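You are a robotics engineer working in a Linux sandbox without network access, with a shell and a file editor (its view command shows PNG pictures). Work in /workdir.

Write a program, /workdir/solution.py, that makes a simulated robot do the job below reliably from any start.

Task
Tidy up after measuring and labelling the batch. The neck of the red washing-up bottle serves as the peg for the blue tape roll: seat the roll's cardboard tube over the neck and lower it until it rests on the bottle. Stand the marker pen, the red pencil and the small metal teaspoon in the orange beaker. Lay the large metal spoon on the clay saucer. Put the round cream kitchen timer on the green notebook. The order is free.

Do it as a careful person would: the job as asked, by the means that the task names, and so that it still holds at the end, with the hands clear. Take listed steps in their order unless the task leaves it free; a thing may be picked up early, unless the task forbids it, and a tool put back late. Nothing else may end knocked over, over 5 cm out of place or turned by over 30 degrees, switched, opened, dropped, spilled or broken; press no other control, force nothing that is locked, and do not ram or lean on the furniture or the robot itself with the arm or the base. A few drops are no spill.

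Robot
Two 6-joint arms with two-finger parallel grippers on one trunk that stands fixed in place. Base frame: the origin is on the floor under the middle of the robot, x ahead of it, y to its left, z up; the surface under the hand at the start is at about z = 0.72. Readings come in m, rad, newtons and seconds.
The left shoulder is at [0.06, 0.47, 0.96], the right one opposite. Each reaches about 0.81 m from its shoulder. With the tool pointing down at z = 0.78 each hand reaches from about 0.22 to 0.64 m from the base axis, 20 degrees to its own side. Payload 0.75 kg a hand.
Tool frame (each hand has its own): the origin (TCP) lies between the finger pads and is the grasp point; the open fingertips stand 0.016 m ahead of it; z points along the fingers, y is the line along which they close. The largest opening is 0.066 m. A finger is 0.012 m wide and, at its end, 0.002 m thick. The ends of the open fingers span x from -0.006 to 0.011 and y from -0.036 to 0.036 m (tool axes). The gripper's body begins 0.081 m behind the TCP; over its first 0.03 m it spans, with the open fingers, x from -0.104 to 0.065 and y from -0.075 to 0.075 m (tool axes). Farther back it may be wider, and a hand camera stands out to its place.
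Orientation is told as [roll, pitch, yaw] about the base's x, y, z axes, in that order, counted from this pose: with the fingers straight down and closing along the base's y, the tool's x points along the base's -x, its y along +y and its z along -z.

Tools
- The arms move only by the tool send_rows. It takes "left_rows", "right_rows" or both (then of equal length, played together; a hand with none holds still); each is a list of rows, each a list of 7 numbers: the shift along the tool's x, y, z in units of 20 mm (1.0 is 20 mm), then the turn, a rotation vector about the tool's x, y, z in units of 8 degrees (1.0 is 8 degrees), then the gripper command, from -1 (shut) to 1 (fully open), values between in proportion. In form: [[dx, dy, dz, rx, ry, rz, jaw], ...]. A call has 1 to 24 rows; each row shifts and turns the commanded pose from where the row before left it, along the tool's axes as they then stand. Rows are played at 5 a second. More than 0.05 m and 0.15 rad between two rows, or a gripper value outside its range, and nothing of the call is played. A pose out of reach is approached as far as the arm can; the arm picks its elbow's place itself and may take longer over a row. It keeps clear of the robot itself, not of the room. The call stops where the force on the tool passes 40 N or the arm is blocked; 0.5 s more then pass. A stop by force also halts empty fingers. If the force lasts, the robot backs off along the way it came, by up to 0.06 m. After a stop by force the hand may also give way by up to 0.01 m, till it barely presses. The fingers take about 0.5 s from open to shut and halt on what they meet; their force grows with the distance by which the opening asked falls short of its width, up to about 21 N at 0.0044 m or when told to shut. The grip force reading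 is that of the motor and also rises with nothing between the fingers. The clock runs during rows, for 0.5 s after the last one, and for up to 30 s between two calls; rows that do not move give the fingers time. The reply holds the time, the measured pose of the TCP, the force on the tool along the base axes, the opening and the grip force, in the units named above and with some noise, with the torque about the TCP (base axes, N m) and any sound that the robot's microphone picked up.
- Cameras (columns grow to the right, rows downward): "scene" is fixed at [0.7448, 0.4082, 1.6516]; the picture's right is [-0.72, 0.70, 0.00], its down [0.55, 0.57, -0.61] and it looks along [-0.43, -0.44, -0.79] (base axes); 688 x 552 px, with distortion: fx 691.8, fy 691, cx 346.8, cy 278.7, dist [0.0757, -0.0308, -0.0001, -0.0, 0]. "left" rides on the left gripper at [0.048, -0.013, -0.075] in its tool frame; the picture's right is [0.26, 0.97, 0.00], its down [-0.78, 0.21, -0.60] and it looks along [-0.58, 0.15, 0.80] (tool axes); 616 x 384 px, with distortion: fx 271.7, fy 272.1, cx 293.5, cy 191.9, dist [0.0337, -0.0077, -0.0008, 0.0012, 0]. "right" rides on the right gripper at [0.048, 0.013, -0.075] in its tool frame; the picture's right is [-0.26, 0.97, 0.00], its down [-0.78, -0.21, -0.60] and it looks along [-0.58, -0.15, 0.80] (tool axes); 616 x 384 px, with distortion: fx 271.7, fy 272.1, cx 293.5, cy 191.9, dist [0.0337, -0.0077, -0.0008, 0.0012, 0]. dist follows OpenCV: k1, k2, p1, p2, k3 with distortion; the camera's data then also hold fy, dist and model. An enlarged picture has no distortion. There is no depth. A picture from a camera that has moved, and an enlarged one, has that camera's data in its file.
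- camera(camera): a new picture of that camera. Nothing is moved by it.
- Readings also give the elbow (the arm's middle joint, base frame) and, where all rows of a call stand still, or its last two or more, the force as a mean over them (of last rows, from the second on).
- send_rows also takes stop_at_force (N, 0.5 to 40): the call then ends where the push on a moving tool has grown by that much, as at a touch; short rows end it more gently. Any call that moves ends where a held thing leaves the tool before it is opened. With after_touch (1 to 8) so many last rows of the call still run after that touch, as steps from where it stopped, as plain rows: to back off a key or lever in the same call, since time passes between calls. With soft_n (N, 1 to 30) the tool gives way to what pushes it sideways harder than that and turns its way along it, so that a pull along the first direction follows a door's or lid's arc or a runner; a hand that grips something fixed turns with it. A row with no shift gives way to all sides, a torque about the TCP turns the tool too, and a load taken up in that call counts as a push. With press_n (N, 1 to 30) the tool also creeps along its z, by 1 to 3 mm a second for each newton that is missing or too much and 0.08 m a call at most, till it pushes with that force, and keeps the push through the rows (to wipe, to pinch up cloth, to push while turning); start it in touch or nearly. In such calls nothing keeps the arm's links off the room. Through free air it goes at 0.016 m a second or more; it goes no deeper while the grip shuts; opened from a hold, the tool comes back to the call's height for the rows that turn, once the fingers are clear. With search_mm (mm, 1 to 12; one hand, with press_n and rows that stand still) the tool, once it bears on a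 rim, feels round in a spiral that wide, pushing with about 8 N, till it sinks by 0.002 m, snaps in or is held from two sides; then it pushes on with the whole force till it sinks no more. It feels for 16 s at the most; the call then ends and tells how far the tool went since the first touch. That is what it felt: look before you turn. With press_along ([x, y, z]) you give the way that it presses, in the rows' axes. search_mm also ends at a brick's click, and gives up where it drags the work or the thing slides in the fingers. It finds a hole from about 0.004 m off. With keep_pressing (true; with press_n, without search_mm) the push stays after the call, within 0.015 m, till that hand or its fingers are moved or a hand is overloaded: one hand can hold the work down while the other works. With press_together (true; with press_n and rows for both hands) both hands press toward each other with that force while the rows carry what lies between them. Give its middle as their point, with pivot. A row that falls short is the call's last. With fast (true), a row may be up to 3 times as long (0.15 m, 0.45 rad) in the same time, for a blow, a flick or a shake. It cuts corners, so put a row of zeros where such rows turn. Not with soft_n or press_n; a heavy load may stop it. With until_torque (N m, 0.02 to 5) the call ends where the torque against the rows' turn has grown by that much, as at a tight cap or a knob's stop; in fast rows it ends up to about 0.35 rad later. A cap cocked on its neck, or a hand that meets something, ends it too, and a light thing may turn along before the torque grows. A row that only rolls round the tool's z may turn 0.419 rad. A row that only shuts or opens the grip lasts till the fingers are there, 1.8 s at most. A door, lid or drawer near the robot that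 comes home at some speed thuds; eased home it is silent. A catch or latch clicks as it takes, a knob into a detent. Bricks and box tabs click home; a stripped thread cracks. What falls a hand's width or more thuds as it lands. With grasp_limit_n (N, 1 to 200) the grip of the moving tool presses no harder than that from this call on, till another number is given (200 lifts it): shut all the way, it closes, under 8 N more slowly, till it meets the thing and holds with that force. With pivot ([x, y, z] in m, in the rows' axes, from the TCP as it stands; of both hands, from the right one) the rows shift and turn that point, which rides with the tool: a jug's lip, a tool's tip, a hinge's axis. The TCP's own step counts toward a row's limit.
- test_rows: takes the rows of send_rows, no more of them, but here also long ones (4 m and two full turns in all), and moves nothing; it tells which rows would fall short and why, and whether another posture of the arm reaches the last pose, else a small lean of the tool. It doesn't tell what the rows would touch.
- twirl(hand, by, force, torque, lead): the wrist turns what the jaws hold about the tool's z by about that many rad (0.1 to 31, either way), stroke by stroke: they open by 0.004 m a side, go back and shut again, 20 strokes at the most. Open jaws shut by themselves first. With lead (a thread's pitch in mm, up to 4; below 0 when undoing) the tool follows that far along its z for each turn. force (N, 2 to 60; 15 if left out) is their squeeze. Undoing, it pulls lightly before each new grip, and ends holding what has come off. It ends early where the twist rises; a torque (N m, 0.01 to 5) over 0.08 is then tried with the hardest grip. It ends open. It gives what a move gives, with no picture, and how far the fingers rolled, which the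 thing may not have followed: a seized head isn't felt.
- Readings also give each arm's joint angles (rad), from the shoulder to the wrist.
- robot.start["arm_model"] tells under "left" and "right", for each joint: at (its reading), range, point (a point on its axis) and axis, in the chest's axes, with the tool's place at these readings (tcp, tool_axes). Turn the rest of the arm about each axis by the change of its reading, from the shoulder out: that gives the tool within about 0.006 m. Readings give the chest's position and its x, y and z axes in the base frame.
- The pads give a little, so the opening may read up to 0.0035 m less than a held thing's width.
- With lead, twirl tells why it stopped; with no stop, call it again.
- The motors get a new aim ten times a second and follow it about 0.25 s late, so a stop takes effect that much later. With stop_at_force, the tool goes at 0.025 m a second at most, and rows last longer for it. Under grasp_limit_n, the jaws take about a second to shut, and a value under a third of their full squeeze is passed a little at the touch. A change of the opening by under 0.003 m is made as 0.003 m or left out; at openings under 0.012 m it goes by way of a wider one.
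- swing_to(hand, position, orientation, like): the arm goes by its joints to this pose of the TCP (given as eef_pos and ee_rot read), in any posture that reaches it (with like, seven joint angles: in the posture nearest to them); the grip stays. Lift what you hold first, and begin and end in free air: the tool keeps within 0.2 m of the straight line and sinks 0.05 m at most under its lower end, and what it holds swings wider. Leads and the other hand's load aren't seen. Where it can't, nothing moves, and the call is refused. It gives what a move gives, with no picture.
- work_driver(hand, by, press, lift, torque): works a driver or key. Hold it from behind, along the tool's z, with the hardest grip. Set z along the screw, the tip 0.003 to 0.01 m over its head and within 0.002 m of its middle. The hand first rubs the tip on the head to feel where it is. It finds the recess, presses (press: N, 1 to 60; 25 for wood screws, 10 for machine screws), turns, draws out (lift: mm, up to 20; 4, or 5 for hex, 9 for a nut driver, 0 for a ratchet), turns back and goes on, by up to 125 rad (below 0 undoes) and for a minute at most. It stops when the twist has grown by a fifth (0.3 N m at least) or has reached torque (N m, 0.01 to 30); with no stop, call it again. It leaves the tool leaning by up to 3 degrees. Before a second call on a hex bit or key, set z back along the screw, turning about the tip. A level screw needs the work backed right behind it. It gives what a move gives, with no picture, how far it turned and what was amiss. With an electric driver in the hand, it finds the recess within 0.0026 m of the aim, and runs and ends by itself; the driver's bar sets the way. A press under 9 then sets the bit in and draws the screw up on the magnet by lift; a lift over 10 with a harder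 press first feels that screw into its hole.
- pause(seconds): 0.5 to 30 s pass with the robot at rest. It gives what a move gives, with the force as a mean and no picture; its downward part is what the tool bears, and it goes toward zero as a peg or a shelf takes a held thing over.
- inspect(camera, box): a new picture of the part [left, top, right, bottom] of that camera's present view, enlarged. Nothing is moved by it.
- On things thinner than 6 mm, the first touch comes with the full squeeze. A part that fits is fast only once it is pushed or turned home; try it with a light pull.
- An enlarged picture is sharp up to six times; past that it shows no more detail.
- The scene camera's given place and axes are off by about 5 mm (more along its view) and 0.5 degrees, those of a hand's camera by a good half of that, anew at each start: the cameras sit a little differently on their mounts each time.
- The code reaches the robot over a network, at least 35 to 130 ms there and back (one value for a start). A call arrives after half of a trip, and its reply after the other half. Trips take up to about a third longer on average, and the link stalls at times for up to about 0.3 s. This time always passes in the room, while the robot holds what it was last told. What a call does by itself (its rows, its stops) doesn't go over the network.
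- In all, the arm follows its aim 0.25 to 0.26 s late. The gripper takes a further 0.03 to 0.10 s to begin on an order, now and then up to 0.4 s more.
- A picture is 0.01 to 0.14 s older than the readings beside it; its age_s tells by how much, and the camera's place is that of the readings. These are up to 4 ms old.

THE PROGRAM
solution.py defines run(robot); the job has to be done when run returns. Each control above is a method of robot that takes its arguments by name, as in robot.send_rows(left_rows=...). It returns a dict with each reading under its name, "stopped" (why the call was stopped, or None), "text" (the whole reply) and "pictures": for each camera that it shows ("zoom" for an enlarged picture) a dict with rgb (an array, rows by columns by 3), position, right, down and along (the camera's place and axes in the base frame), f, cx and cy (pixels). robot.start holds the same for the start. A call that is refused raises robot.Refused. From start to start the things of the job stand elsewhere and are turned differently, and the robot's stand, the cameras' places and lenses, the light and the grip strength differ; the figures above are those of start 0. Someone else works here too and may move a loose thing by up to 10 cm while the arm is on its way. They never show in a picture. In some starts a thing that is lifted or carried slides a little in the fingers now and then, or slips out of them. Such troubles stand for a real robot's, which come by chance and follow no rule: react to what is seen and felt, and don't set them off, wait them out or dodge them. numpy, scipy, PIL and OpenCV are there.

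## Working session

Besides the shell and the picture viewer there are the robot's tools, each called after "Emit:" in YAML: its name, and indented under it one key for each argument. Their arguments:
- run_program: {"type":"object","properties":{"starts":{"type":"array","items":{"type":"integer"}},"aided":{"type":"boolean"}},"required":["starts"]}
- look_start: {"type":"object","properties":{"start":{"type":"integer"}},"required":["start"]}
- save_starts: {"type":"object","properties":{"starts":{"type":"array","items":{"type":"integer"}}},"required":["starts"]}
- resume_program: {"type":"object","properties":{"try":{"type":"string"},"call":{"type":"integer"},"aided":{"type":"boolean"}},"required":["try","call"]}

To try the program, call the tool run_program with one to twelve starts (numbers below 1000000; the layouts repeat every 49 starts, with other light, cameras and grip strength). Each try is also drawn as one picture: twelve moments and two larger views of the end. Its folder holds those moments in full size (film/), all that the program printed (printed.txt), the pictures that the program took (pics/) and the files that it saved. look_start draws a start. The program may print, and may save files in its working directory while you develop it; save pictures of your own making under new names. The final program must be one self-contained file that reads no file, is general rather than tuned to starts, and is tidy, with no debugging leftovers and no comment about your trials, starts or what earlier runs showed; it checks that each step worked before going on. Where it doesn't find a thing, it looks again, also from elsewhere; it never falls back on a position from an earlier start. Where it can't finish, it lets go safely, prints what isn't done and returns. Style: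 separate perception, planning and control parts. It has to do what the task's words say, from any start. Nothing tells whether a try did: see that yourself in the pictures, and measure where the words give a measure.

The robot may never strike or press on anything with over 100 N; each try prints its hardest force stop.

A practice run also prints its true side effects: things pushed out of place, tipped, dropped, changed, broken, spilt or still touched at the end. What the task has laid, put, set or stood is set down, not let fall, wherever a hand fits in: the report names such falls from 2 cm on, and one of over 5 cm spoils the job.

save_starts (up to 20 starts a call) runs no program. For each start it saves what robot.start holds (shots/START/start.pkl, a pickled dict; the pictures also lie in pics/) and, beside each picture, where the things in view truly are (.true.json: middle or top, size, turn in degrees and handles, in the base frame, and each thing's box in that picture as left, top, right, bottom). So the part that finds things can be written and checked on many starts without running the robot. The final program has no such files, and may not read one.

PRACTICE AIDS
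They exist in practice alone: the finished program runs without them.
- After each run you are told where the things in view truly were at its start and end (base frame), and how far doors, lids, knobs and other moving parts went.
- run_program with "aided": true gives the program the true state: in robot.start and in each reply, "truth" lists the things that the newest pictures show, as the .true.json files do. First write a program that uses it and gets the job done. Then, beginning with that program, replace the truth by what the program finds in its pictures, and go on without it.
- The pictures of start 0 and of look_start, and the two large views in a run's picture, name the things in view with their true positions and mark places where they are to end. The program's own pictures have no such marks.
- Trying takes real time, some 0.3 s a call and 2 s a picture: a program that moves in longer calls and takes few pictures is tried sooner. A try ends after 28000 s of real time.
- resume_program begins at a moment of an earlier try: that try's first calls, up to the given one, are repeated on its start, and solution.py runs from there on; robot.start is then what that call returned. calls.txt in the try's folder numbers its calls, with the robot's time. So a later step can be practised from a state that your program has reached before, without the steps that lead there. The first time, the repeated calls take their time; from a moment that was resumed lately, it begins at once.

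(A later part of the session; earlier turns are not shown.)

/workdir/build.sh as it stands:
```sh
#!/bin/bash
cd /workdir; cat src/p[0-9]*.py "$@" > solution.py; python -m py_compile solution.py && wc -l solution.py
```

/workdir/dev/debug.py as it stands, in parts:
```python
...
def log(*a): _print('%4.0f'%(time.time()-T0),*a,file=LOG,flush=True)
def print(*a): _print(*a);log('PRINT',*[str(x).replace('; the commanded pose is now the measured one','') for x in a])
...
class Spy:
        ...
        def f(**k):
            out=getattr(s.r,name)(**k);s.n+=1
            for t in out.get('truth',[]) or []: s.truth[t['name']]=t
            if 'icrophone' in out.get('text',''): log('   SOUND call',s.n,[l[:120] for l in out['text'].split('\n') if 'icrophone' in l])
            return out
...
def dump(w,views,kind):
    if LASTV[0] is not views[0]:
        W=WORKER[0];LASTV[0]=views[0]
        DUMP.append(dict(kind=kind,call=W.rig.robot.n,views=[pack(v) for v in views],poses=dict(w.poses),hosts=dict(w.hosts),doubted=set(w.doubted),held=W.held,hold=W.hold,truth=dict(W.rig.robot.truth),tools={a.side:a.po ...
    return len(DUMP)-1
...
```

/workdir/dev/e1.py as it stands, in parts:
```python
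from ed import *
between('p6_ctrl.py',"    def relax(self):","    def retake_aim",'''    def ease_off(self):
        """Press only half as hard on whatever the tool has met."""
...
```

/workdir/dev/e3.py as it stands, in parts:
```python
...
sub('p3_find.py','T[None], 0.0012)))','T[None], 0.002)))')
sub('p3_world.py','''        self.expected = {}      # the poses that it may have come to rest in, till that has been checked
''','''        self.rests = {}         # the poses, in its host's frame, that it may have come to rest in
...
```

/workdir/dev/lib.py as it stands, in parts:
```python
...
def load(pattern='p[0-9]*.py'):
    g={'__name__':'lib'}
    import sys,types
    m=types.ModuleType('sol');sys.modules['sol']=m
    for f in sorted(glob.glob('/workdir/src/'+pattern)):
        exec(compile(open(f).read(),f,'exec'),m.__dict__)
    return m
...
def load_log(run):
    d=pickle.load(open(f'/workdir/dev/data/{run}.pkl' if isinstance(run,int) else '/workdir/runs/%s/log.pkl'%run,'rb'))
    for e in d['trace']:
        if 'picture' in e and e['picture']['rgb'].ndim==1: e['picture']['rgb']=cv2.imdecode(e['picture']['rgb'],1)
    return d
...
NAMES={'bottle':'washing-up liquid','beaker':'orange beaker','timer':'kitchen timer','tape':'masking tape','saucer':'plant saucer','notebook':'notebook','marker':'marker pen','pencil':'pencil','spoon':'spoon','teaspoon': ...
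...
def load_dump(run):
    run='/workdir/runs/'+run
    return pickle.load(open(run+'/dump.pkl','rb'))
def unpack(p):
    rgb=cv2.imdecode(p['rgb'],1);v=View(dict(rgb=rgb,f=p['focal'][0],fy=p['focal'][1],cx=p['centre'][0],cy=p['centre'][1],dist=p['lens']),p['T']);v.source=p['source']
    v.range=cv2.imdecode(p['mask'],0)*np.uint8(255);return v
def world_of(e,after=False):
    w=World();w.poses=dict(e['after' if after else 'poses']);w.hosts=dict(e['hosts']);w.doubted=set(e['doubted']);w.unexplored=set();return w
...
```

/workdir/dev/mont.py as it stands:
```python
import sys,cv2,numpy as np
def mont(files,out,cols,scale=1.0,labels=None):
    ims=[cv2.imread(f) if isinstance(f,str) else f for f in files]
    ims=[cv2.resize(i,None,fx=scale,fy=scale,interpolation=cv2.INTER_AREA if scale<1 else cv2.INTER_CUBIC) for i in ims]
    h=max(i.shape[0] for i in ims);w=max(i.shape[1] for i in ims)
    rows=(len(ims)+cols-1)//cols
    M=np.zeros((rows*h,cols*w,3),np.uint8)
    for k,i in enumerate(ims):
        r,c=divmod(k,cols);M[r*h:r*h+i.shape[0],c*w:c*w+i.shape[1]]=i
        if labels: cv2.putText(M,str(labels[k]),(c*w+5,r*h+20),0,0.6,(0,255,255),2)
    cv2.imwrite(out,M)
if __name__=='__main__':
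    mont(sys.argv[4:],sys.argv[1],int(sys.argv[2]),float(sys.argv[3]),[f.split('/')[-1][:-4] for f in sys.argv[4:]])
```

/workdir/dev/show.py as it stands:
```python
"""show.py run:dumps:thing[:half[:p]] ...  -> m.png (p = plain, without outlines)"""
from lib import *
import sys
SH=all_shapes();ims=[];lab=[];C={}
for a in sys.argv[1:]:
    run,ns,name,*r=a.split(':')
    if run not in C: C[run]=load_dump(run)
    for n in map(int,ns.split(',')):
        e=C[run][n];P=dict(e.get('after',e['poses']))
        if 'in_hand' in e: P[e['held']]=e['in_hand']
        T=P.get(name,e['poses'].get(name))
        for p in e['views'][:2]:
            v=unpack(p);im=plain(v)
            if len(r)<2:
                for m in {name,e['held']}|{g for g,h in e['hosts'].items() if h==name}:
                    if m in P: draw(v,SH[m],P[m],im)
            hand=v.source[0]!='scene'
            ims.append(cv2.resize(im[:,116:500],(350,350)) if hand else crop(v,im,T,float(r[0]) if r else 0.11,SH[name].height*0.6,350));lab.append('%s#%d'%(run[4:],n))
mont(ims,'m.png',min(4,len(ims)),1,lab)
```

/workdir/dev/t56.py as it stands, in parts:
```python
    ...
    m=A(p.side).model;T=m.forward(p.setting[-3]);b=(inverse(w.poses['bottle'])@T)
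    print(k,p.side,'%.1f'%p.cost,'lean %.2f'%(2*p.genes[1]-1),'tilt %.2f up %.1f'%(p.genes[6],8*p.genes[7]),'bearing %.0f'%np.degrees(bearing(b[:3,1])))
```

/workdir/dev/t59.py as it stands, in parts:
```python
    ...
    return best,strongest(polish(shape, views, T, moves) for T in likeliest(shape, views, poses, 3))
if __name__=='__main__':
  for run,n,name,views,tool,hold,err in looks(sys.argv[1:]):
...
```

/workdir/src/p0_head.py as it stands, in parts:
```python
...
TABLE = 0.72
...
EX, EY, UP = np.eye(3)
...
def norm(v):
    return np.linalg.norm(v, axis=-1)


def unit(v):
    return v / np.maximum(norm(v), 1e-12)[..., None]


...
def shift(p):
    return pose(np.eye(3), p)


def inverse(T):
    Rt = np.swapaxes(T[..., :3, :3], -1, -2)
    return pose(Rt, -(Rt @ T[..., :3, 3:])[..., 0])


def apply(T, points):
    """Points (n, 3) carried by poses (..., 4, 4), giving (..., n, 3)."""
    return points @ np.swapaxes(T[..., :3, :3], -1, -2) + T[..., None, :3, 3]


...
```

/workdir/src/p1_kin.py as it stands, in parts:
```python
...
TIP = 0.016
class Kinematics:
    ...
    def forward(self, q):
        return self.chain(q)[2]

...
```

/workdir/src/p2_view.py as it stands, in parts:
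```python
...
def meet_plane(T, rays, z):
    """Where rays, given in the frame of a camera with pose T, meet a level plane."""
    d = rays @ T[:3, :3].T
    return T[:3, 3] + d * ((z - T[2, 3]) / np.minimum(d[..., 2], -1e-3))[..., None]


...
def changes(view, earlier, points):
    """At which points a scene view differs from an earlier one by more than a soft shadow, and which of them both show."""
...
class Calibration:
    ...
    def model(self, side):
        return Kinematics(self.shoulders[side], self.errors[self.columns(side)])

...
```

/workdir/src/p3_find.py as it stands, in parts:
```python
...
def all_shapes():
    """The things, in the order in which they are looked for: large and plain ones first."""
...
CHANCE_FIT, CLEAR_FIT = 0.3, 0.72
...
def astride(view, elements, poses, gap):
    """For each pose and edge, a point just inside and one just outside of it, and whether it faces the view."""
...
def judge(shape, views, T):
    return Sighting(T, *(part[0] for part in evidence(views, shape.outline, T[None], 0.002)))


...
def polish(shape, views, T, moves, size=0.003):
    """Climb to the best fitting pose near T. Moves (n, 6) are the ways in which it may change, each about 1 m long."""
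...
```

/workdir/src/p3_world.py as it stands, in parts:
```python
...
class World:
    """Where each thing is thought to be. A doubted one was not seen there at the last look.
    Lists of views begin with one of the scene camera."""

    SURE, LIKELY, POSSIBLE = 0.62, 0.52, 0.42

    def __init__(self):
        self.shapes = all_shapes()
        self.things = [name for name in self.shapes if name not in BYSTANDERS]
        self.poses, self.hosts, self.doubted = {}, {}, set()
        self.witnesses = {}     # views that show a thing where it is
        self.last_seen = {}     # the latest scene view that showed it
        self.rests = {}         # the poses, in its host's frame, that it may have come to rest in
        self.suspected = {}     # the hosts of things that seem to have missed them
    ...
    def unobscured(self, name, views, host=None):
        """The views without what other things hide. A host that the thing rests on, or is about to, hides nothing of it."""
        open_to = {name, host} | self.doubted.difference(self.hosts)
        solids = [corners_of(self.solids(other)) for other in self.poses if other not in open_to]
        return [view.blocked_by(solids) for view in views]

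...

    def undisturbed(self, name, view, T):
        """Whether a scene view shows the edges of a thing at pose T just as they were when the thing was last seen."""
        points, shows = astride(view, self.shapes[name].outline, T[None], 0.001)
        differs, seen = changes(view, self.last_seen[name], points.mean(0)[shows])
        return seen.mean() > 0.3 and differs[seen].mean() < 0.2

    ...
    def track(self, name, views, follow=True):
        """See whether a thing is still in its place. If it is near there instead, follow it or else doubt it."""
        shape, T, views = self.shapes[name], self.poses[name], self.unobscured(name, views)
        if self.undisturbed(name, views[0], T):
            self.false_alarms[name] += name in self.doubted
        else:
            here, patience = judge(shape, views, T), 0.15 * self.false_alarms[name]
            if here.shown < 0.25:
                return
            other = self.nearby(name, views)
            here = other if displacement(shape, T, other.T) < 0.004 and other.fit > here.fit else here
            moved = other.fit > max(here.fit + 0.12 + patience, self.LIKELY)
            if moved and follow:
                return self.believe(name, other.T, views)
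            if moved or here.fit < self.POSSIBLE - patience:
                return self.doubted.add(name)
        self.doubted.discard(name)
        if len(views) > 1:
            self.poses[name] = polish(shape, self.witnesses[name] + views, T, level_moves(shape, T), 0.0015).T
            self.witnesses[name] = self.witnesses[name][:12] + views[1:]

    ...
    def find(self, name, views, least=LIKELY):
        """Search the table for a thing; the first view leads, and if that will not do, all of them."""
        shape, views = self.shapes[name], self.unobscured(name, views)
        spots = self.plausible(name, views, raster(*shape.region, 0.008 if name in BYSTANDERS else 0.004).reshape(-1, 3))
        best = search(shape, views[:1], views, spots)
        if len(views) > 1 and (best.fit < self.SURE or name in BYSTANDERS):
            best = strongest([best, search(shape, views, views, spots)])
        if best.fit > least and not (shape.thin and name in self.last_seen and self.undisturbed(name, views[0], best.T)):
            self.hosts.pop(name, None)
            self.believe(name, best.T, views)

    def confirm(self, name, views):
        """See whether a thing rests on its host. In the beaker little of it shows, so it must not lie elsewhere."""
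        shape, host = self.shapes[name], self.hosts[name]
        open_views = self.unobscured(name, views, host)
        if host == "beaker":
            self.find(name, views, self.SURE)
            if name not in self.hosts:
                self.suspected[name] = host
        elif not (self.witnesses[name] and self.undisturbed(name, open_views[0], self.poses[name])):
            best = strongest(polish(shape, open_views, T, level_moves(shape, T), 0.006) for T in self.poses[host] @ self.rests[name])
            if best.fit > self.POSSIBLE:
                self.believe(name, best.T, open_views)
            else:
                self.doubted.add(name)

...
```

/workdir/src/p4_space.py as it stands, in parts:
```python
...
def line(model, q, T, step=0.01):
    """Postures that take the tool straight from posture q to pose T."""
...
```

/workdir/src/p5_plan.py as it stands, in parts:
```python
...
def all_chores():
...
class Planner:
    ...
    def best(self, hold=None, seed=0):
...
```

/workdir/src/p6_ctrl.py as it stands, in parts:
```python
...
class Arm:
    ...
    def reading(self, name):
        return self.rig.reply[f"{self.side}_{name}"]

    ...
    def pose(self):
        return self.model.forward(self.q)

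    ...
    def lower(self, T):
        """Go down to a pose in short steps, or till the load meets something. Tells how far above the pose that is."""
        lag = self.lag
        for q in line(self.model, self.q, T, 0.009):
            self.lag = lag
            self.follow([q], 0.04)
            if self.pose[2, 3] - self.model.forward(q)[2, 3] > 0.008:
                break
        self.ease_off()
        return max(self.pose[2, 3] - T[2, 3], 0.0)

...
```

```bash
cd /workdir/dev; ls ../runs/*/dump.pkl | wc -l; cat > t61.py <<'EOF'
"""host looks under a load: what the picture comparison says"""
from lib import *
import os,sys
SH=all_shapes();HOST={c.thing:c.host for c in all_chores()}
def looks(pats):
    for run in sorted(sum((glob.glob('/workdir/runs/'+p) for p in pats),[])):
        if not os.path.exists(run+'/dump.pkl'): continue
        run=os.path.basename(run);D=load_dump(run);back=None
        for n,e in enumerate(D):
            if e['held'] is None and e['views'][0]['source'][0]=='scene' and len(e['views'])!=2: back=e
            if e['held'] is None or len(e['views'])!=2 or not e['truth']: continue
            if e['kind']=='hand' and 'after' not in e: continue
            name=HOST[e['held']];w=world_of(e)
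            if e['kind']=='hand': w.poses[e['held']]=e['in_hand']
            wb=world_of(back,True)
            w.last_seen[name]=wb.unobscured(name,[unpack(back['views'][0])])[0]
            moved=1000*norm(np.subtract(e['truth'][NAMES[name]]['centre'],back['truth'][NAMES[name]]['centre']))
            yield run,n,name,w,[unpack(v) for v in e['views']],moved,e
if __name__=='__main__':
  for run,n,name,w,views,moved,e in looks(sys.argv[2:]):
    if name!=sys.argv[1]: continue
    views=w.unobscured(name,views);T=w.poses[name]
    points, shows = astride(views[0], SH[name].outline, T[None], 0.001)
    differs, seen = changes(views[0], w.last_seen[name], points.mean(0)[shows])
    h=judge(SH[name],views,T)
    print(run,n,'moved %.0f'%moved,'seen %d/%d differ %d'%(seen.sum(),len(seen),differs[seen].sum()),'here %.2f/%.2f'%(h.fit,h.shown),'UND' if seen.mean()>0.3 and differs[seen].mean()<0.2 else '')
EOF
python t61.py bottle '02[2-9]*' '035*' '04[2-4]*' 2>&1 | cut -c5- | paste - - | column -t -s$'\t'
```

```text
72bash: column: command not found
```

```bash
cd /workdir/dev; python t61.py bottle '02[2-9]*' '035*' '04[2-4]*' > /tmp/b.txt 2>&1; grep -c UND /tmp/b.txt; grep -v UND /tmp/b.txt | cut -c1-100; grep UND /tmp/b.txt | awk '$4>1' | head
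```

```text
28
022_start15 9 moved 0 seen 13/44 differ 1 here 0.49/0.23 
022_start15 10 moved 0 seen 4/44 differ 0 here 0.31/0.10 
022_start16 10 moved 0 seen 4/44 differ 0 here 0.32/0.13 
022_start2 10 moved 0 seen 4/44 differ 0 here 0.35/0.13 
022_start3 10 moved 0 seen 7/44 differ 1 here 0.46/0.11 
022_start5 11 moved 0 seen 4/44 differ 0 here 0.32/0.14 
028_start18 14 moved 0 seen 4/44 differ 0 here 0.21/0.08 
028_start19 9 moved 6 seen 28/44 differ 22 here 0.51/0.58 
028_start19 10 moved 0 seen 8/44 differ 4 here 0.29/0.21 
028_start53 10 moved 0 seen 4/44 differ 0 here 0.41/0.09 
028_start54 10 moved 0 seen 6/44 differ 0 here 0.61/0.21 
028_start55 10 moved 0 seen 5/44 differ 1 here 0.40/0.07 
029_start57 9 moved 0 seen 20/44 differ 4 here 0.50/0.33 
029_start57 10 moved 0 seen 4/44 differ 0 here 0.33/0.08 
029_start61 10 moved 0 seen 13/44 differ 1 here 0.52/0.25 
029_start61 11 moved 0 seen 4/44 differ 1 here 0.32/0.10 
029_start62 10 moved 0 seen 4/44 differ 0 here 0.39/0.15 
029_start66 14 moved 0 seen 4/44 differ 0 here 0.35/0.08 
029_start68 10 moved 0 seen 4/44 differ 0 here 0.31/0.07 
035_start20 10 moved 0 seen 4/44 differ 0 here 0.37/0.11 
035_start21 9 moved 0 seen 12/44 differ 1 here 0.70/0.31 
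035_start21 10 moved 0 seen 4/44 differ 0 here 0.41/0.12 
035_start22 10 moved 0 seen 4/44 differ 0 here 0.42/0.08 
035_start23 14 moved 0 seen 4/44 differ 0 here 0.24/0.08 
035_start57 10 moved 0 seen 4/44 differ 0 here 0.34/0.08 
042_start2 14 moved 0 seen 4/44 differ 0 here 0.42/0.13 
042_start22 10 moved 0 seen 13/44 differ 2 here 0.81/0.36 
042_start22 11 moved 0 seen 4/44 differ 0 here 0.30/0.13 
042_start3 9 moved 0 seen 37/44 differ 10 here 0.24/0.62 
042_start3 10 moved 0 seen 6/44 differ 0 here 0.44/0.13 
042_start5 10 moved 0 seen 4/44 differ 0 here 0.33/0.16 
042_start57 29 moved 0 seen 4/44 differ 0 here 0.32/0.12 
043_start2 10 moved 0 seen 4/44 differ 0 here 0.42/0.13 
043_start50 10 moved 0 seen 4/44 differ 0 here 0.18/0.10 
043_start56 10 moved 0 seen 4/44 differ 0 here 0.21/0.08 
043_start57 10 moved 0 seen 4/44 differ 0 here 0.32/0.12 
043_start58 11 moved 0 seen 4/44 differ 0 here 0.32/0.09 
043_start59 14 moved 0 seen 8/44 differ 4 here 0.55/0.16 
044_start101 10 moved 0 seen 4/44 differ 0 here 0.25/0.08 
044_start102 13 moved 0 seen 13/44 differ 0 here 0.68/0.23 
044_start102 14 moved 4 seen 2/44 differ 0 here 0.30/0.06 
044_start103 9 moved 0 seen 23/44 differ 9 here 0.62/0.44 
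044_start103 10 moved 0 seen 26/44 differ 8 here 0.82/0.45 
044_start103 11 moved 0 seen 25/44 differ 9 here 0.80/0.44 
044_start103 12 moved 0 seen 25/44 differ 7 here 0.80/0.42 
044_start103 13 moved 0 seen 0/44 differ 0 here 0.30/0.00 
044_start104 10 moved 0 seen 4/44 differ 0 here 0.33/0.08 
044_start106 9 moved 0 seen 38/44 differ 14 here 0.68/0.60 
044_start106 10 moved 0 seen 36/44 differ 11 here 0.85/0.59 
044_start106 11 moved 0 seen 8/44 differ 1 here 0.44/0.13 
044_start109 13 moved 0 seen 12/44 differ 2 here 0.70/0.23 
044_start109 14 moved 0 seen 4/44 differ 2 here 0.44/0.08 
044_start110 9 moved 0 seen 10/44 differ 1 here 0.30/0.27 
044_start110 10 moved 0 seen 10/44 differ 1 here 0.52/0.23 
044_start110 11 moved 3 seen 2/44 differ 2 here 0.29/0.06 
044_start98 13 moved 0 seen 35/44 differ 9 here 0.81/0.71 
044_start98 14 moved 0 seen 39/44 differ 9 here 0.74/0.79 
044_start98 15 moved 0 seen 11/44 differ 1 here 0.31/0.18 
```

```bash
cd /workdir/dev; cat > t62.py <<'EOF'
"""picture comparison at every close look: share of changed edges, by thing and true movement"""
from lib import *
import os,sys
SH=all_shapes();HOST={c.thing:c.host for c in all_chores()};R=[]
for run in sorted(sum((glob.glob('/workdir/runs/'+p) for p in sys.argv[1:]),[])):
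    if not os.path.exists(run+'/dump.pkl'): continue
    run=os.path.basename(run);D=load_dump(run);back=None
    for n,e in enumerate(D):
        if e['held'] is None and e['views'][0]['source'][0]=='scene' and len(e['views'])!=2: back=e;bv=None
        if len(e['views'])!=2 or not e['truth'] or 'after' not in e: continue
        w=world_of(e);wb=world_of(back,True);bv=bv or unpack(back['views'][0]);v=unpack(e['views'][0])
        if e['kind']=='hand': w.poses[e['held']]=e['in_hand']
        mid=meet_plane(v.T,np.array([[(v.size[0]/2-v.centre[0])/v.focal[0],(v.size[1]/2-v.centre[1])/v.focal[1],1]]),TABLE+0.03)[0]
        for name in ([HOST[e['held']]] if e['held'] else [min([m for m in HOST if m in w.poses and m not in w.hosts],key=lambda m:norm(w.poses[m][:3,3]-mid))]):
            if name not in wb.poses or NAMES[name] not in e['truth'] or NAMES[name] not in back['truth']: continue
            T=wb.poses[name];a,b=e['truth'][NAMES[name]],back['truth'][NAMES[name]]
            moved=1000*norm(np.subtract(a['centre'],b['centre']))
            view=w.unobscured(name,[v])[0]
            points, shows = astride(view, SH[name].outline, T[None], 0.001)
            differs, seen = changes(view, wb.unobscured(name,[bv])[0], points.mean(0)[shows])
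            R.append((run,n,name,moved,seen.sum(),len(seen),differs[seen].sum()))
pickle.dump(R,open('/tmp/t62.pkl','wb'))
EOF
time python t62.py '02[2-9]*' '035*' '039*' '04[1-4]*'; python - <<'EOF'
import pickle,numpy as np
R=pickle.load(open('/tmp/t62.pkl','rb'))
for name in sorted({r[2] for r in R}):
    A=[r for r in R if r[2]==name and r[4]>=8]
    still=np.array([r[6]/r[4] for r in A if r[3]<1.5]);mv=sorted((round(r[6]/r[4],2),round(r[3]),'%d/%d'%(r[4],r[5])) for r in A if r[3]>=3.5)
    print(name,'n',len(still),'few',sum(r[2]==name and r[4]<8 for r in R),'still pct50/75/90/max',np.round(np.percentile(still,[50,75,90,100]),2),'moved',mv[:9])
EOF
```

```text
beaker n 233 few 0 still pct50/75/90/max [0.14 0.25 0.34 0.53] moved [(np.float64(0.78), 15, '27/68'), (np.float64(0.81), 10, '57/68'), (np.float64(0.97), 22, '34/68')]
bottle n 62 few 47 still pct50/75/90/max [0.07 0.16 0.33 0.5 ] moved [(np.float64(0.79), 6, '28/44')]
marker n 79 few 0 still pct50/75/90/max [0.02 0.06 0.1  0.35] moved [(np.float64(1.0), 61, '54/56'), (np.float64(1.0), 61, '54/56')]
notebook n 97 few 0 still pct50/75/90/max [0.19 0.3  0.44 0.65] moved []
pencil n 72 few 10 still pct50/75/90/max [0.06 0.17 0.25 0.4 ] moved [(np.float64(0.82), 89, '50/50'), (np.float64(0.84), 89, '50/50')]
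saucer n 87 few 0 still pct50/75/90/max [0.18 0.26 0.36 0.62] moved []
spoon n 93 few 1 still pct50/75/90/max [0.22 0.32 0.38 0.76] moved [(np.float64(0.91), 81, '46/121'), (np.float64(0.94), 81, '47/121'), (np.float64(0.96), 67, '45/121'), (np.float64(1.0), 67, '46/121')]
tape n 107 few 0 still pct50/75/90/max [0.13 0.2  0.25 0.42] moved []
teaspoon n 106 few 0 still pct50/75/90/max [0.17 0.37 0.48 1.  ] moved [(np.float64(0.98), 66, '121/121'), (np.float64(0.98), 66, '121/121'), (np.float64(0.98), 83, '121/121'), (np.float64(0.98), 83, '121/121')]
timer n 90 few 8 still pct50/75/90/max [0.09 0.16 0.29 0.52] moved [(np.float64(0.96), 67, '57/57'), (np.float64(0.96), 67, '57/57'), (np.float64(0.98), 55, '56/56'), (np.float64(0.98), 55, '56/56'), (np.float64(0.98), 95, '44/56'), (np.float64(0.98), 95, '44/56')]
real	0m54.886s
user	0m55.966s
sys	0m1.230s
```

```bash
cd /workdir; cat > /tmp/e2.py <<'EOF'
def rep(f,a,b):
    p='/workdir/src/'+f; s=open(p).read(); assert s.count(a)==1,(f,a,s.count(a)); open(p,'w').write(s.replace(a,b))
rep('p6_ctrl.py','line(self.model, self.q, T, 0.009)','line(self.model, self.q, T, 0.007)')
rep('p6_ctrl.py','if self.pose[2, 3] - self.model.forward(q)[2, 3] > 0.008:','if self.pose[2, 3] - self.model.forward(q)[2, 3] > 0.0025 and self.reading("contact_force")[2] > 13:')
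rep('p3_world.py','''    SURE, LIKELY, POSSIBLE = 0.62, 0.52, 0.42
''','''    SURE, LIKELY, POSSIBLE = 0.62, 0.52, 0.42   # fits
    UNCHANGED, SHADED = 0.2, 0.55               # shares of a thing's edges that noise, or shadows, may change
''')
rep('p3_world.py','''    def undisturbed(self, name, view, T):
        """Whether a scene view shows the edges of a thing at pose T just as they were when the thing was last seen."""
''','''    def change(self, name, view, T):
        """The share of the edges of a thing at pose T that look different in a scene view since the thing was last seen."""
''')
rep('p3_world.py','return seen.mean() > 0.3 and differs[seen].mean() < 0.2','return differs[seen].mean() if seen.sum() >= 8 else 1.0')
rep('p3_world.py','''        if self.undisturbed(name, views[0], T):
''','''        change = self.change(name, views[0], T)
        if change < self.UNCHANGED:
''')
rep('p3_world.py','patience, self.LIKELY)','patience, self.LIKELY if change > self.SHADED else CLEAR_FIT)')
rep('p3_world.py','if moved or here.fit < self.POSSIBLE - patience:','if moved or (change > self.SHADED and here.fit < self.POSSIBLE - patience):')
rep('p3_world.py','''        if best.fit > least and not (shape.thin and name in self.last_seen and self.undisturbed(name, views[0], best.T)):
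''','''        scenery = shape.thin and name in self.last_seen and self.change(name, views[0], best.T) < self.UNCHANGED
        if best.fit > least and not scenery:
''')
rep('p3_world.py','elif not (self.witnesses[name] and self.undisturbed(name, open_views[0], self.poses[name])):','elif not self.witnesses[name] or self.change(name, open_views[0], self.poses[name]) > self.UNCHANGED:')
EOF
python /tmp/e2.py; grep -n undisturbed src/*.py dev/debug.py; cd dev; for f in ../runs/0{2[2-9],35,42,43,44}*/log.txt; do echo $(basename $(dirname $f)) $(grep -A14 "PLAN tape" $f | grep -m1 shut | cut -c20-) $(grep -A14 "PLAN tape" $f | grep -m1 take | awk '{print $6, "tilt",$NF}') $(grep -A14 "PLAN tape" $f | grep -m1 "in hand" | cut -c12-) $(grep "confirm tape" $f | head -1| cut -c24-36); done | cut -c5-170 | tail -22; python show.py 044_start102:13,14:tape:0.1 044_start109:13,14:tape:0.1
```

```text
start22 34 w 18.2 tcp 382,79,26 18.2 tilt 0 n hand 0.93 resid -0,0,-0 tilt+1 -> shift -1,1,1 swing -2 resid -0,-1,-0 tilt-1 tilt 29 0.7
start23 73 w 18.2 tcp 375,213,22 18.2 tilt 0 in hand 0.99 resid 0,-2,2 tilt-0 -> shift 1,2,0 swing 0 resid 1,-0,2 tilt-0 tilt 10 0.8
start57 41 w 17.7 tcp 351,178,22 17.7 tilt 1 n hand 0.97 resid -2,-0,0 tilt+3 -> shift -0,-2,-1 swing 2 resid 1,-0,-0 tilt+2 tilt 19 0.2
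start2 69 w 17.2 tcp 368,73,28 17.2 tilt 1 in hand 0.97 resid 1,-3,-1 tilt+3 -> shift -2,-1,2 swing -2 resid -1,-1,-1 tilt+1 0 tilt 2 0.7
start22 30 w 20.6 tcp 388,23,25 tilt 0,0,0 in hand 0.94 resid -3,2,1 tilt+1 -> shift 3,-3,-1 swing 1 resid 1,1,3 tilt+1 0 tilt 5 0.8
start3 08 w 17.7 tcp 335,130,26 17.7 tilt 0 n hand 0.88 resid -2,-1,-2 tilt-0 -> shift 3,1,-0 swing -1 resid 1,-1,1 tilt-1 tilt 12 0.8
start5 26 w 19.1 tcp 405,109,26 18.0 tilt 2 n hand 0.98 resid -1,-3,-0 tilt+1 -> shift -0,-1,1 swing -1 resid -1,-1,0 tilt+1 0 tilt 3 0.9
start57 06 w 17.8 tcp 363,201,26 17.8 tilt 0 in hand 0.92 resid -1,-0,0 tilt+2 -> shift -1,3,-1 swing -2 resid 2,-1,-1 tilt+0 0 tilt 0 0.7
start2 32 w 17.9 tcp 369,73,26 17.9 tilt 0 n hand 0.96 resid 0,-3,-1 tilt+3 0 tilt 2 0.7
start50 20 w 19.1 tcp 343,200,27 19.1 tilt 0 n hand 0.95 resid -3,1,-1 tilt+1 -> shift 1,3,-0 swing 1 resid -2,-1,0 tilt-0 0 tilt 2 0.9
start56 19 w 18.9 tcp 362,115,26 18.6 tilt 1 n hand 0.98 resid 0,1,0 tilt+1 0 tilt 1 0.9
start57 39 w 20.3 tcp 370,209,26 20.3 tilt 0 n hand 0.94 resid -2,-1,-1 tilt+2 -> shift 0,2,0 swing -2 resid -0,-2,-1 tilt-0 0 tilt 3 0.7
start58 40 w 17.8 tcp 393,149,26 tilt -1,0,-1 in hand 0.97 resid -2,-3,0 tilt-0 -> shift -0,-2,1 swing 1 resid -1,-1,1 tilt-1 0 tilt 2 0.8
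start59 58 w 17.4 tcp 366,94,26 17.4 tilt 0 in hand 0.98 resid -1,1,0 tilt+0 -> shift 1,2,0 swing -0 resid -2,-2,1 tilt+0 0 tilt 0 0.9
start101 26 w 17.6 tcp 332,131,25 17.6 tilt 0 n hand 0.97 resid -2,1,-0 tilt+0 -> shift 0,2,-1 swing 0 resid -1,-0,-1 tilt+0 0 tilt 1 0.8
start102 48 w 20.5 tcp 387,156,27 18.9 tilt 6 in hand 0.87 resid 7,-6,-3 tilt+12 -> shift -4,3,0 swing 2 resid 3,-6,-6 tilt+14 tilt 14 0.8
start103 33 w 20.3 tcp 399,108,26 18.4 tilt 11 n hand 0.88 resid 3,-3,-1 tilt+11 -> shift 4,1,1 swing -3 resid 4,-5,3 tilt+8 0 tilt 4 0.8
start104 32 w 18.9 tcp 338,114,25 18.5 tilt 2 n hand 0.94 resid 1,-2,-2 tilt+6 -> shift -0,-0,4 swing -3 resid 0,-0,0 tilt+3 0 tilt 7 0.9
start106 39 w 17.9 tcp 361,199,26 17.9 tilt 1 n hand 0.97 resid -2,1,-1 tilt+0 -> shift 1,0,-2 swing -1 resid -1,3,-2 tilt+0 0 tilt 0 0.9
start109 34 w 20.4 tcp 344,194,26 18.7 tilt 7 in hand 0.94 resid 3,2,1 tilt+7 -> shift -2,1,1 swing -1 resid 2,1,-0 tilt+6 tilt 13 0.9
start110 20 w 18.0 tcp 416,153,26 18.0 tilt 0 n hand 0.99 resid 1,-2,-2 tilt+0 -> shift 1,-1,1 swing 1 resid -0,-1,-0 tilt+1 tilt 27 0.9
start98 45 w 20.4 tcp 352,70,26 18.7 tilt 4 in hand 0.97 resid 2,2,-0 tilt+4 -> shift -0,1,4 swing -4 resid 0,-1,1 tilt+0 0 tilt 4 0.9
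```

View /workdir/dev/m.png

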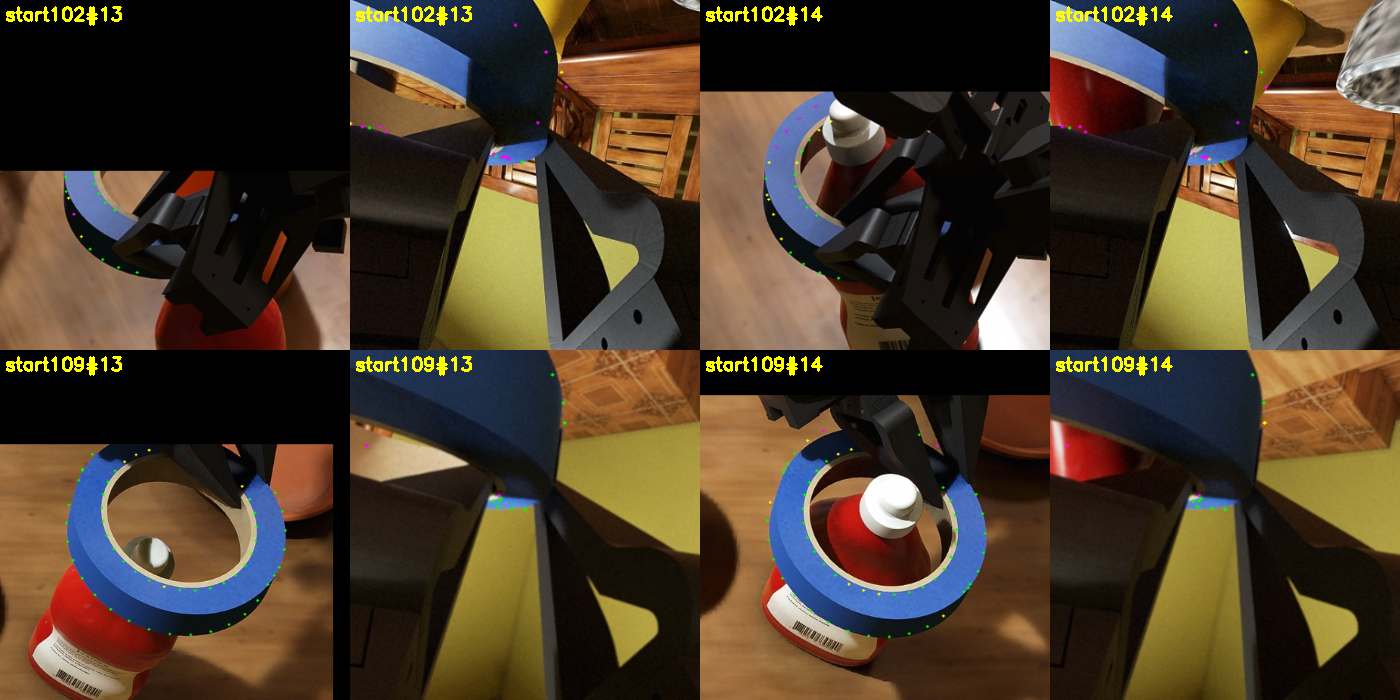

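```bash
cd /workdir/dev; cat > t63.py <<'EOF'
from lib import *
import os,re
R=[]
for run in sorted(sum((glob.glob('/workdir/runs/'+p) for p in ['039*','04[1-9]*']),[])):
    if not os.path.exists(run+'/dump.pkl'): continue
    L=open(run+'/log.txt').read();run=os.path.basename(run);D=load_dump(run)
    for n,e in enumerate(D):
        if e['kind']=='hand' and e['held']=='tape':
            pre=L[:L.index('#%d in hand'%n)];w=re.findall(r'shut call \d+ w ([\d.]+)',pre)[-1];m=re.findall(r'take call \d+ w ([\d.]+).*tilt (\d+)',pre)
            tool=inverse(e['hold']);tip=apply(tool,np.array([[0.0025,0,TIP]]))[0];ahead=unit(tool[:3,2]*[1,1,0]);y=tool[:3,1]
            side=min(e['tools'],key=lambda s:norm(e['tools'][s][:3,3]-unpack(e['views'][1]).eye))
            tool2=inverse(inverse(e['tools'][side])@e['in_hand']);tip2=apply(tool2,np.array([[0.0025,0,TIP]]))[0]
            R.append((float(w),run,m[-1] if m else '', 'tip along %.1f z %.1f'%(1000*tip@ahead,1000*tip[2]),'| seen along %.1f z %.1f'%(1000*tip2@ahead,1000*tip2[2]),'x_up %.1f'%tool[2,0],'y_out %+.0f'%np.sign(y@tip),'lean %.2f'%np.arccos(-tool[2,2]),side));break
for r in sorted(R): print(*r)
EOF
python t63.py; grep -n -A22 "^def hand_balls" ../src/*.py | cut -c1-190
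```

```text
17.2 042_start2 ('17.2', '1') tip along 12.3 z 15.3 | seen along 10.1 z 15.0 x_up -0.8 y_out -1 lean 0.90 left
17.3 039_start3 ('17.3', '2') tip along 11.5 z 12.7 | seen along 12.1 z 13.7 x_up -0.8 y_out +1 lean 0.89 left
17.4 043_start59 ('17.4', '0') tip along 12.3 z 14.1 | seen along 12.5 z 14.9 x_up -0.8 y_out +1 lean 0.90 left
17.5 039_start22 ('17.4', '0') tip along 12.4 z 16.2 | seen along 13.1 z 15.0 x_up -0.8 y_out -1 lean 0.95 left
17.6 044_start101 ('17.6', '0') tip along 11.1 z 13.4 | seen along 12.1 z 13.1 x_up -0.8 y_out +1 lean 0.90 left
17.7 041_start3 ('17.7', '1') tip along 13.7 z 14.0 | seen along 13.4 z 15.1 x_up -0.8 y_out +1 lean 0.92 left
17.7 042_start3 ('17.7', '0') tip along 11.5 z 14.6 | seen along 14.2 z 16.7 x_up -0.8 y_out +1 lean 0.94 left
17.8 042_start57 ('17.8', '0') tip along 12.0 z 15.1 | seen along 12.3 z 13.5 x_up -0.8 y_out +1 lean 0.96 left
17.8 043_start58 ('17.8', '1') tip along 13.0 z 14.2 | seen along 12.0 z 14.6 x_up -0.8 y_out -1 lean 0.89 left
17.9 043_start2 ('17.9', '0') tip along 12.6 z 14.3 | seen along 12.0 z 13.4 x_up -0.8 y_out -1 lean 0.90 left
17.9 044_start106 ('17.9', '1') tip along 10.8 z 14.0 | seen along 13.2 z 13.1 x_up -0.8 y_out +1 lean 0.89 left
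18.0 044_start110 ('18.0', '0') tip along 13.3 z 15.1 | seen along 12.4 z 16.6 x_up -0.8 y_out -1 lean 0.97 left
18.1 039_start57 ('18.1', '1') tip along 12.3 z 14.7 | seen along 14.4 z 15.4 x_up -0.8 y_out +1 lean 0.97 left
18.1 041_start57 ('18.1', '1') tip along 12.5 z 14.8 | seen along 10.8 z 14.7 x_up -0.8 y_out +1 lean 0.96 left
18.4 041_start5 ('18.4', '1') tip along 12.8 z 15.2 | seen along 12.2 z 14.9 x_up -0.8 y_out -1 lean 0.98 left
18.7 039_start5 ('18.0', '2') tip along 12.8 z 15.2 | seen along 12.0 z 14.3 x_up -0.8 y_out -1 lean 0.97 left
18.7 039_start62 ('18.3', '1') tip along 12.0 z 15.5 | seen along 12.6 z 14.5 x_up -0.8 y_out -1 lean 0.95 left
18.9 043_start56 ('18.6', '1') tip along 11.2 z 13.4 | seen along 11.3 z 13.9 x_up -0.8 y_out +1 lean 0.87 left
18.9 044_start104 ('18.5', '2') tip along 9.7 z 12.7 | seen along 7.5 z 14.6 x_up -0.7 y_out -1 lean 0.84 left
19.1 042_start5 ('18.0', '2') tip along 12.2 z 14.9 | seen along 11.4 z 15.3 x_up -0.8 y_out -1 lean 0.98 left
19.1 043_start50 ('19.1', '0') tip along 11.2 z 16.1 | seen along 11.8 z 17.0 x_up -0.8 y_out +1 lean 0.96 left
19.4 041_start2 ('18.2', '3') tip along 12.0 z 13.4 | seen along 11.4 z 13.1 x_up -0.8 y_out -1 lean 0.97 left
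19.6 044_start109 ('18.3', '2') tip along 13.0 z 15.2 | seen along 11.1 z 14.1 x_up -0.8 y_out +1 lean 0.96 left
20.3 041_start62 ('20.3', '1') tip along 12.9 z 13.9 | seen along 13.9 z 13.6 x_up -0.8 y_out -1 lean 0.94 left
20.3 043_start57 ('20.3', '0') tip along 12.2 z 14.6 | seen along 12.7 z 14.3 x_up -0.8 y_out +1 lean 0.95 left
20.3 044_start103 ('18.4', '11') tip along 11.2 z 15.4 | seen along 13.6 z 18.8 x_up -0.8 y_out -1 lean 0.97 left
20.4 044_start98 ('18.7', '4') tip along 13.1 z 15.1 | seen along 10.6 z 16.2 x_up -0.8 y_out +1 lean 0.99 right
20.5 044_start102 ('18.9', '6') tip along 13.4 z 15.6 | seen along 10.4 z 13.0 x_up -0.8 y_out +1 lean 0.96 left
20.6 042_start22 ('20.4', '1') tip along 11.6 z 14.1 | seen along 14.3 z 16.5 x_up -0.8 y_out -1 lean 0.97 left
20.7 039_start2 ('19.0', '4') tip along 13.0 z 14.0 | seen along 7.6 z 14.7 x_up -0.8 y_out -1 lean 0.96 left
../src/p1_kin.py:87:def hand_balls(side, opening):
../src/p1_kin.py-88-    """Balls (x, y, z, radius) in the tool frame that cover the fingers, and those for the rest of the hand."""
../src/p1_kin.py-89-    fingers = []
../src/p1_kin.py-90-    for back, sign in product((0.002, 0.009, 0.018, 0.029, 0.042, 0.056, 0.07), (-1, 1)):
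../src/p1_kin.py-91-        radius = min(0.001 + 0.17 * back, 0.011)
../src/p1_kin.py-92-        half_width = 0.0053 + 0.31 * back - radius
../src/p1_kin.py-93-        y = sign * (opening / 2 + 0.085 * back + radius)
../src/p1_kin.py-94-        fingers += [(0.002 + k * half_width, y, TIP - back, radius) for k in (-1, 0, 1)]
../src/p1_kin.py-95-    body = [(x, y, -0.091, 0.017) for x in (-0.011, 0.011) for y in np.linspace(-0.064, 0.064, 7)]
../src/p1_kin.py-96-    body += [(0.051, -0.013 if side == "left" else 0.013, -0.084, 0.016), (0.03, 0, -0.09, 0.014),
../src/p1_kin.py-97-             (-0.008, 0, -0.115, 0.036), (-0.05, 0, -0.122, 0.02), (-0.075, 0, -0.12, 0.027),
../src/p1_kin.py-98-             (-0.092, -0.01, -0.108, 0.021), (-0.092, 0.01, -0.108, 0.021),
../src/p1_kin.py-99-             (0, 0, -0.155, 0.04), (0, 0, -0.2, 0.038)]
../src/p1_kin.py-100-    return np.array(fingers), np.array(body)
../src/p1_kin.py-101-
```

```bash
cd /workdir/dev; cat > t64.py <<'EOF'
from t59 import *
E=[]
for run in sorted(sum((glob.glob('/workdir/runs/'+p) for p in ['039*','04[1-9]*']),[])):
  if not os.path.exists(run+'/dump.pkl'): continue
  D=load_dump(os.path.basename(run))
  for run,n,name,views,tool,hold,err in looks([os.path.basename(run)]):
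    if name!='tape': continue
    shape=SH[name];pads = shift([0.0025, 0, 0.012])
    axes, centre = hold[:3, :3], (inverse(hold) @ pads)[:3, 3]
    moves = np.vstack([np.c_[np.zeros((3, 3)), axes * [[1], [0.5], [1]]], np.r_[axes[1], np.cross(centre, axes[1])] / (2 * shape.width)])
    a=polish(shape, views, tool @ hold, moves, 0.0015);r=unit(np.cross(axes[1],UP))
    b=polish(shape, views, tool @ hold, np.vstack([moves,np.r_[r,np.cross(centre,r)]/(1.5*shape.width)]), 0.0015)
    t=D[n]['truth']['masking tape']['tilt'];f=lambda s:np.degrees(np.arccos(min(s.T[2,2],1)))
    E.append((err(a.T),err(b.T),abs(f(a)-t),abs(f(b)-t)))
    if max(E[-1][2:])>2.5: print(run,n,'true tilt',t,'| %.2f err %.1f tilt %.0f | %.2f err %.1f tilt %.0f'%(a.fit,err(a.T),f(a),b.fit,err(b.T),f(b)))
print(len(E),np.mean(E,0))
EOF
python t64.py
```

```text
039_start2 4 true tilt 11 | 0.70 err 4.0 tilt 3 | 0.72 err 3.1 tilt 3
041_start2 9 true tilt 6 | 0.80 err 2.7 tilt 1 | 0.84 err 3.1 tilt 2
042_start3 9 true tilt 1 | 0.83 err 1.3 tilt 2 | 0.87 err 3.6 tilt 4
044_start102 13 true tilt 14 | 0.74 err 8.6 tilt 0 | 0.72 err 7.3 tilt 1
044_start103 9 true tilt 13 | 0.78 err 7.4 tilt 5 | 0.73 err 2.8 tilt 6
044_start103 10 true tilt 13 | 0.75 err 10.0 tilt 5 | 0.85 err 7.3 tilt 9
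044_start103 11 true tilt 11 | 0.84 err 6.5 tilt 6 | 0.92 err 4.1 tilt 8
044_start104 9 true tilt 7 | 0.90 err 0.3 tilt 4 | 0.97 err 1.1 tilt 6
044_start109 13 true tilt 8 | 0.87 err 1.8 tilt 2 | 0.96 err 1.9 tilt 4
38 [3.044 2.918 2.114 1.747]
```

```bash
cd /workdir; ./build.sh dev/debug.py
```

```text
2225 solution.py
```

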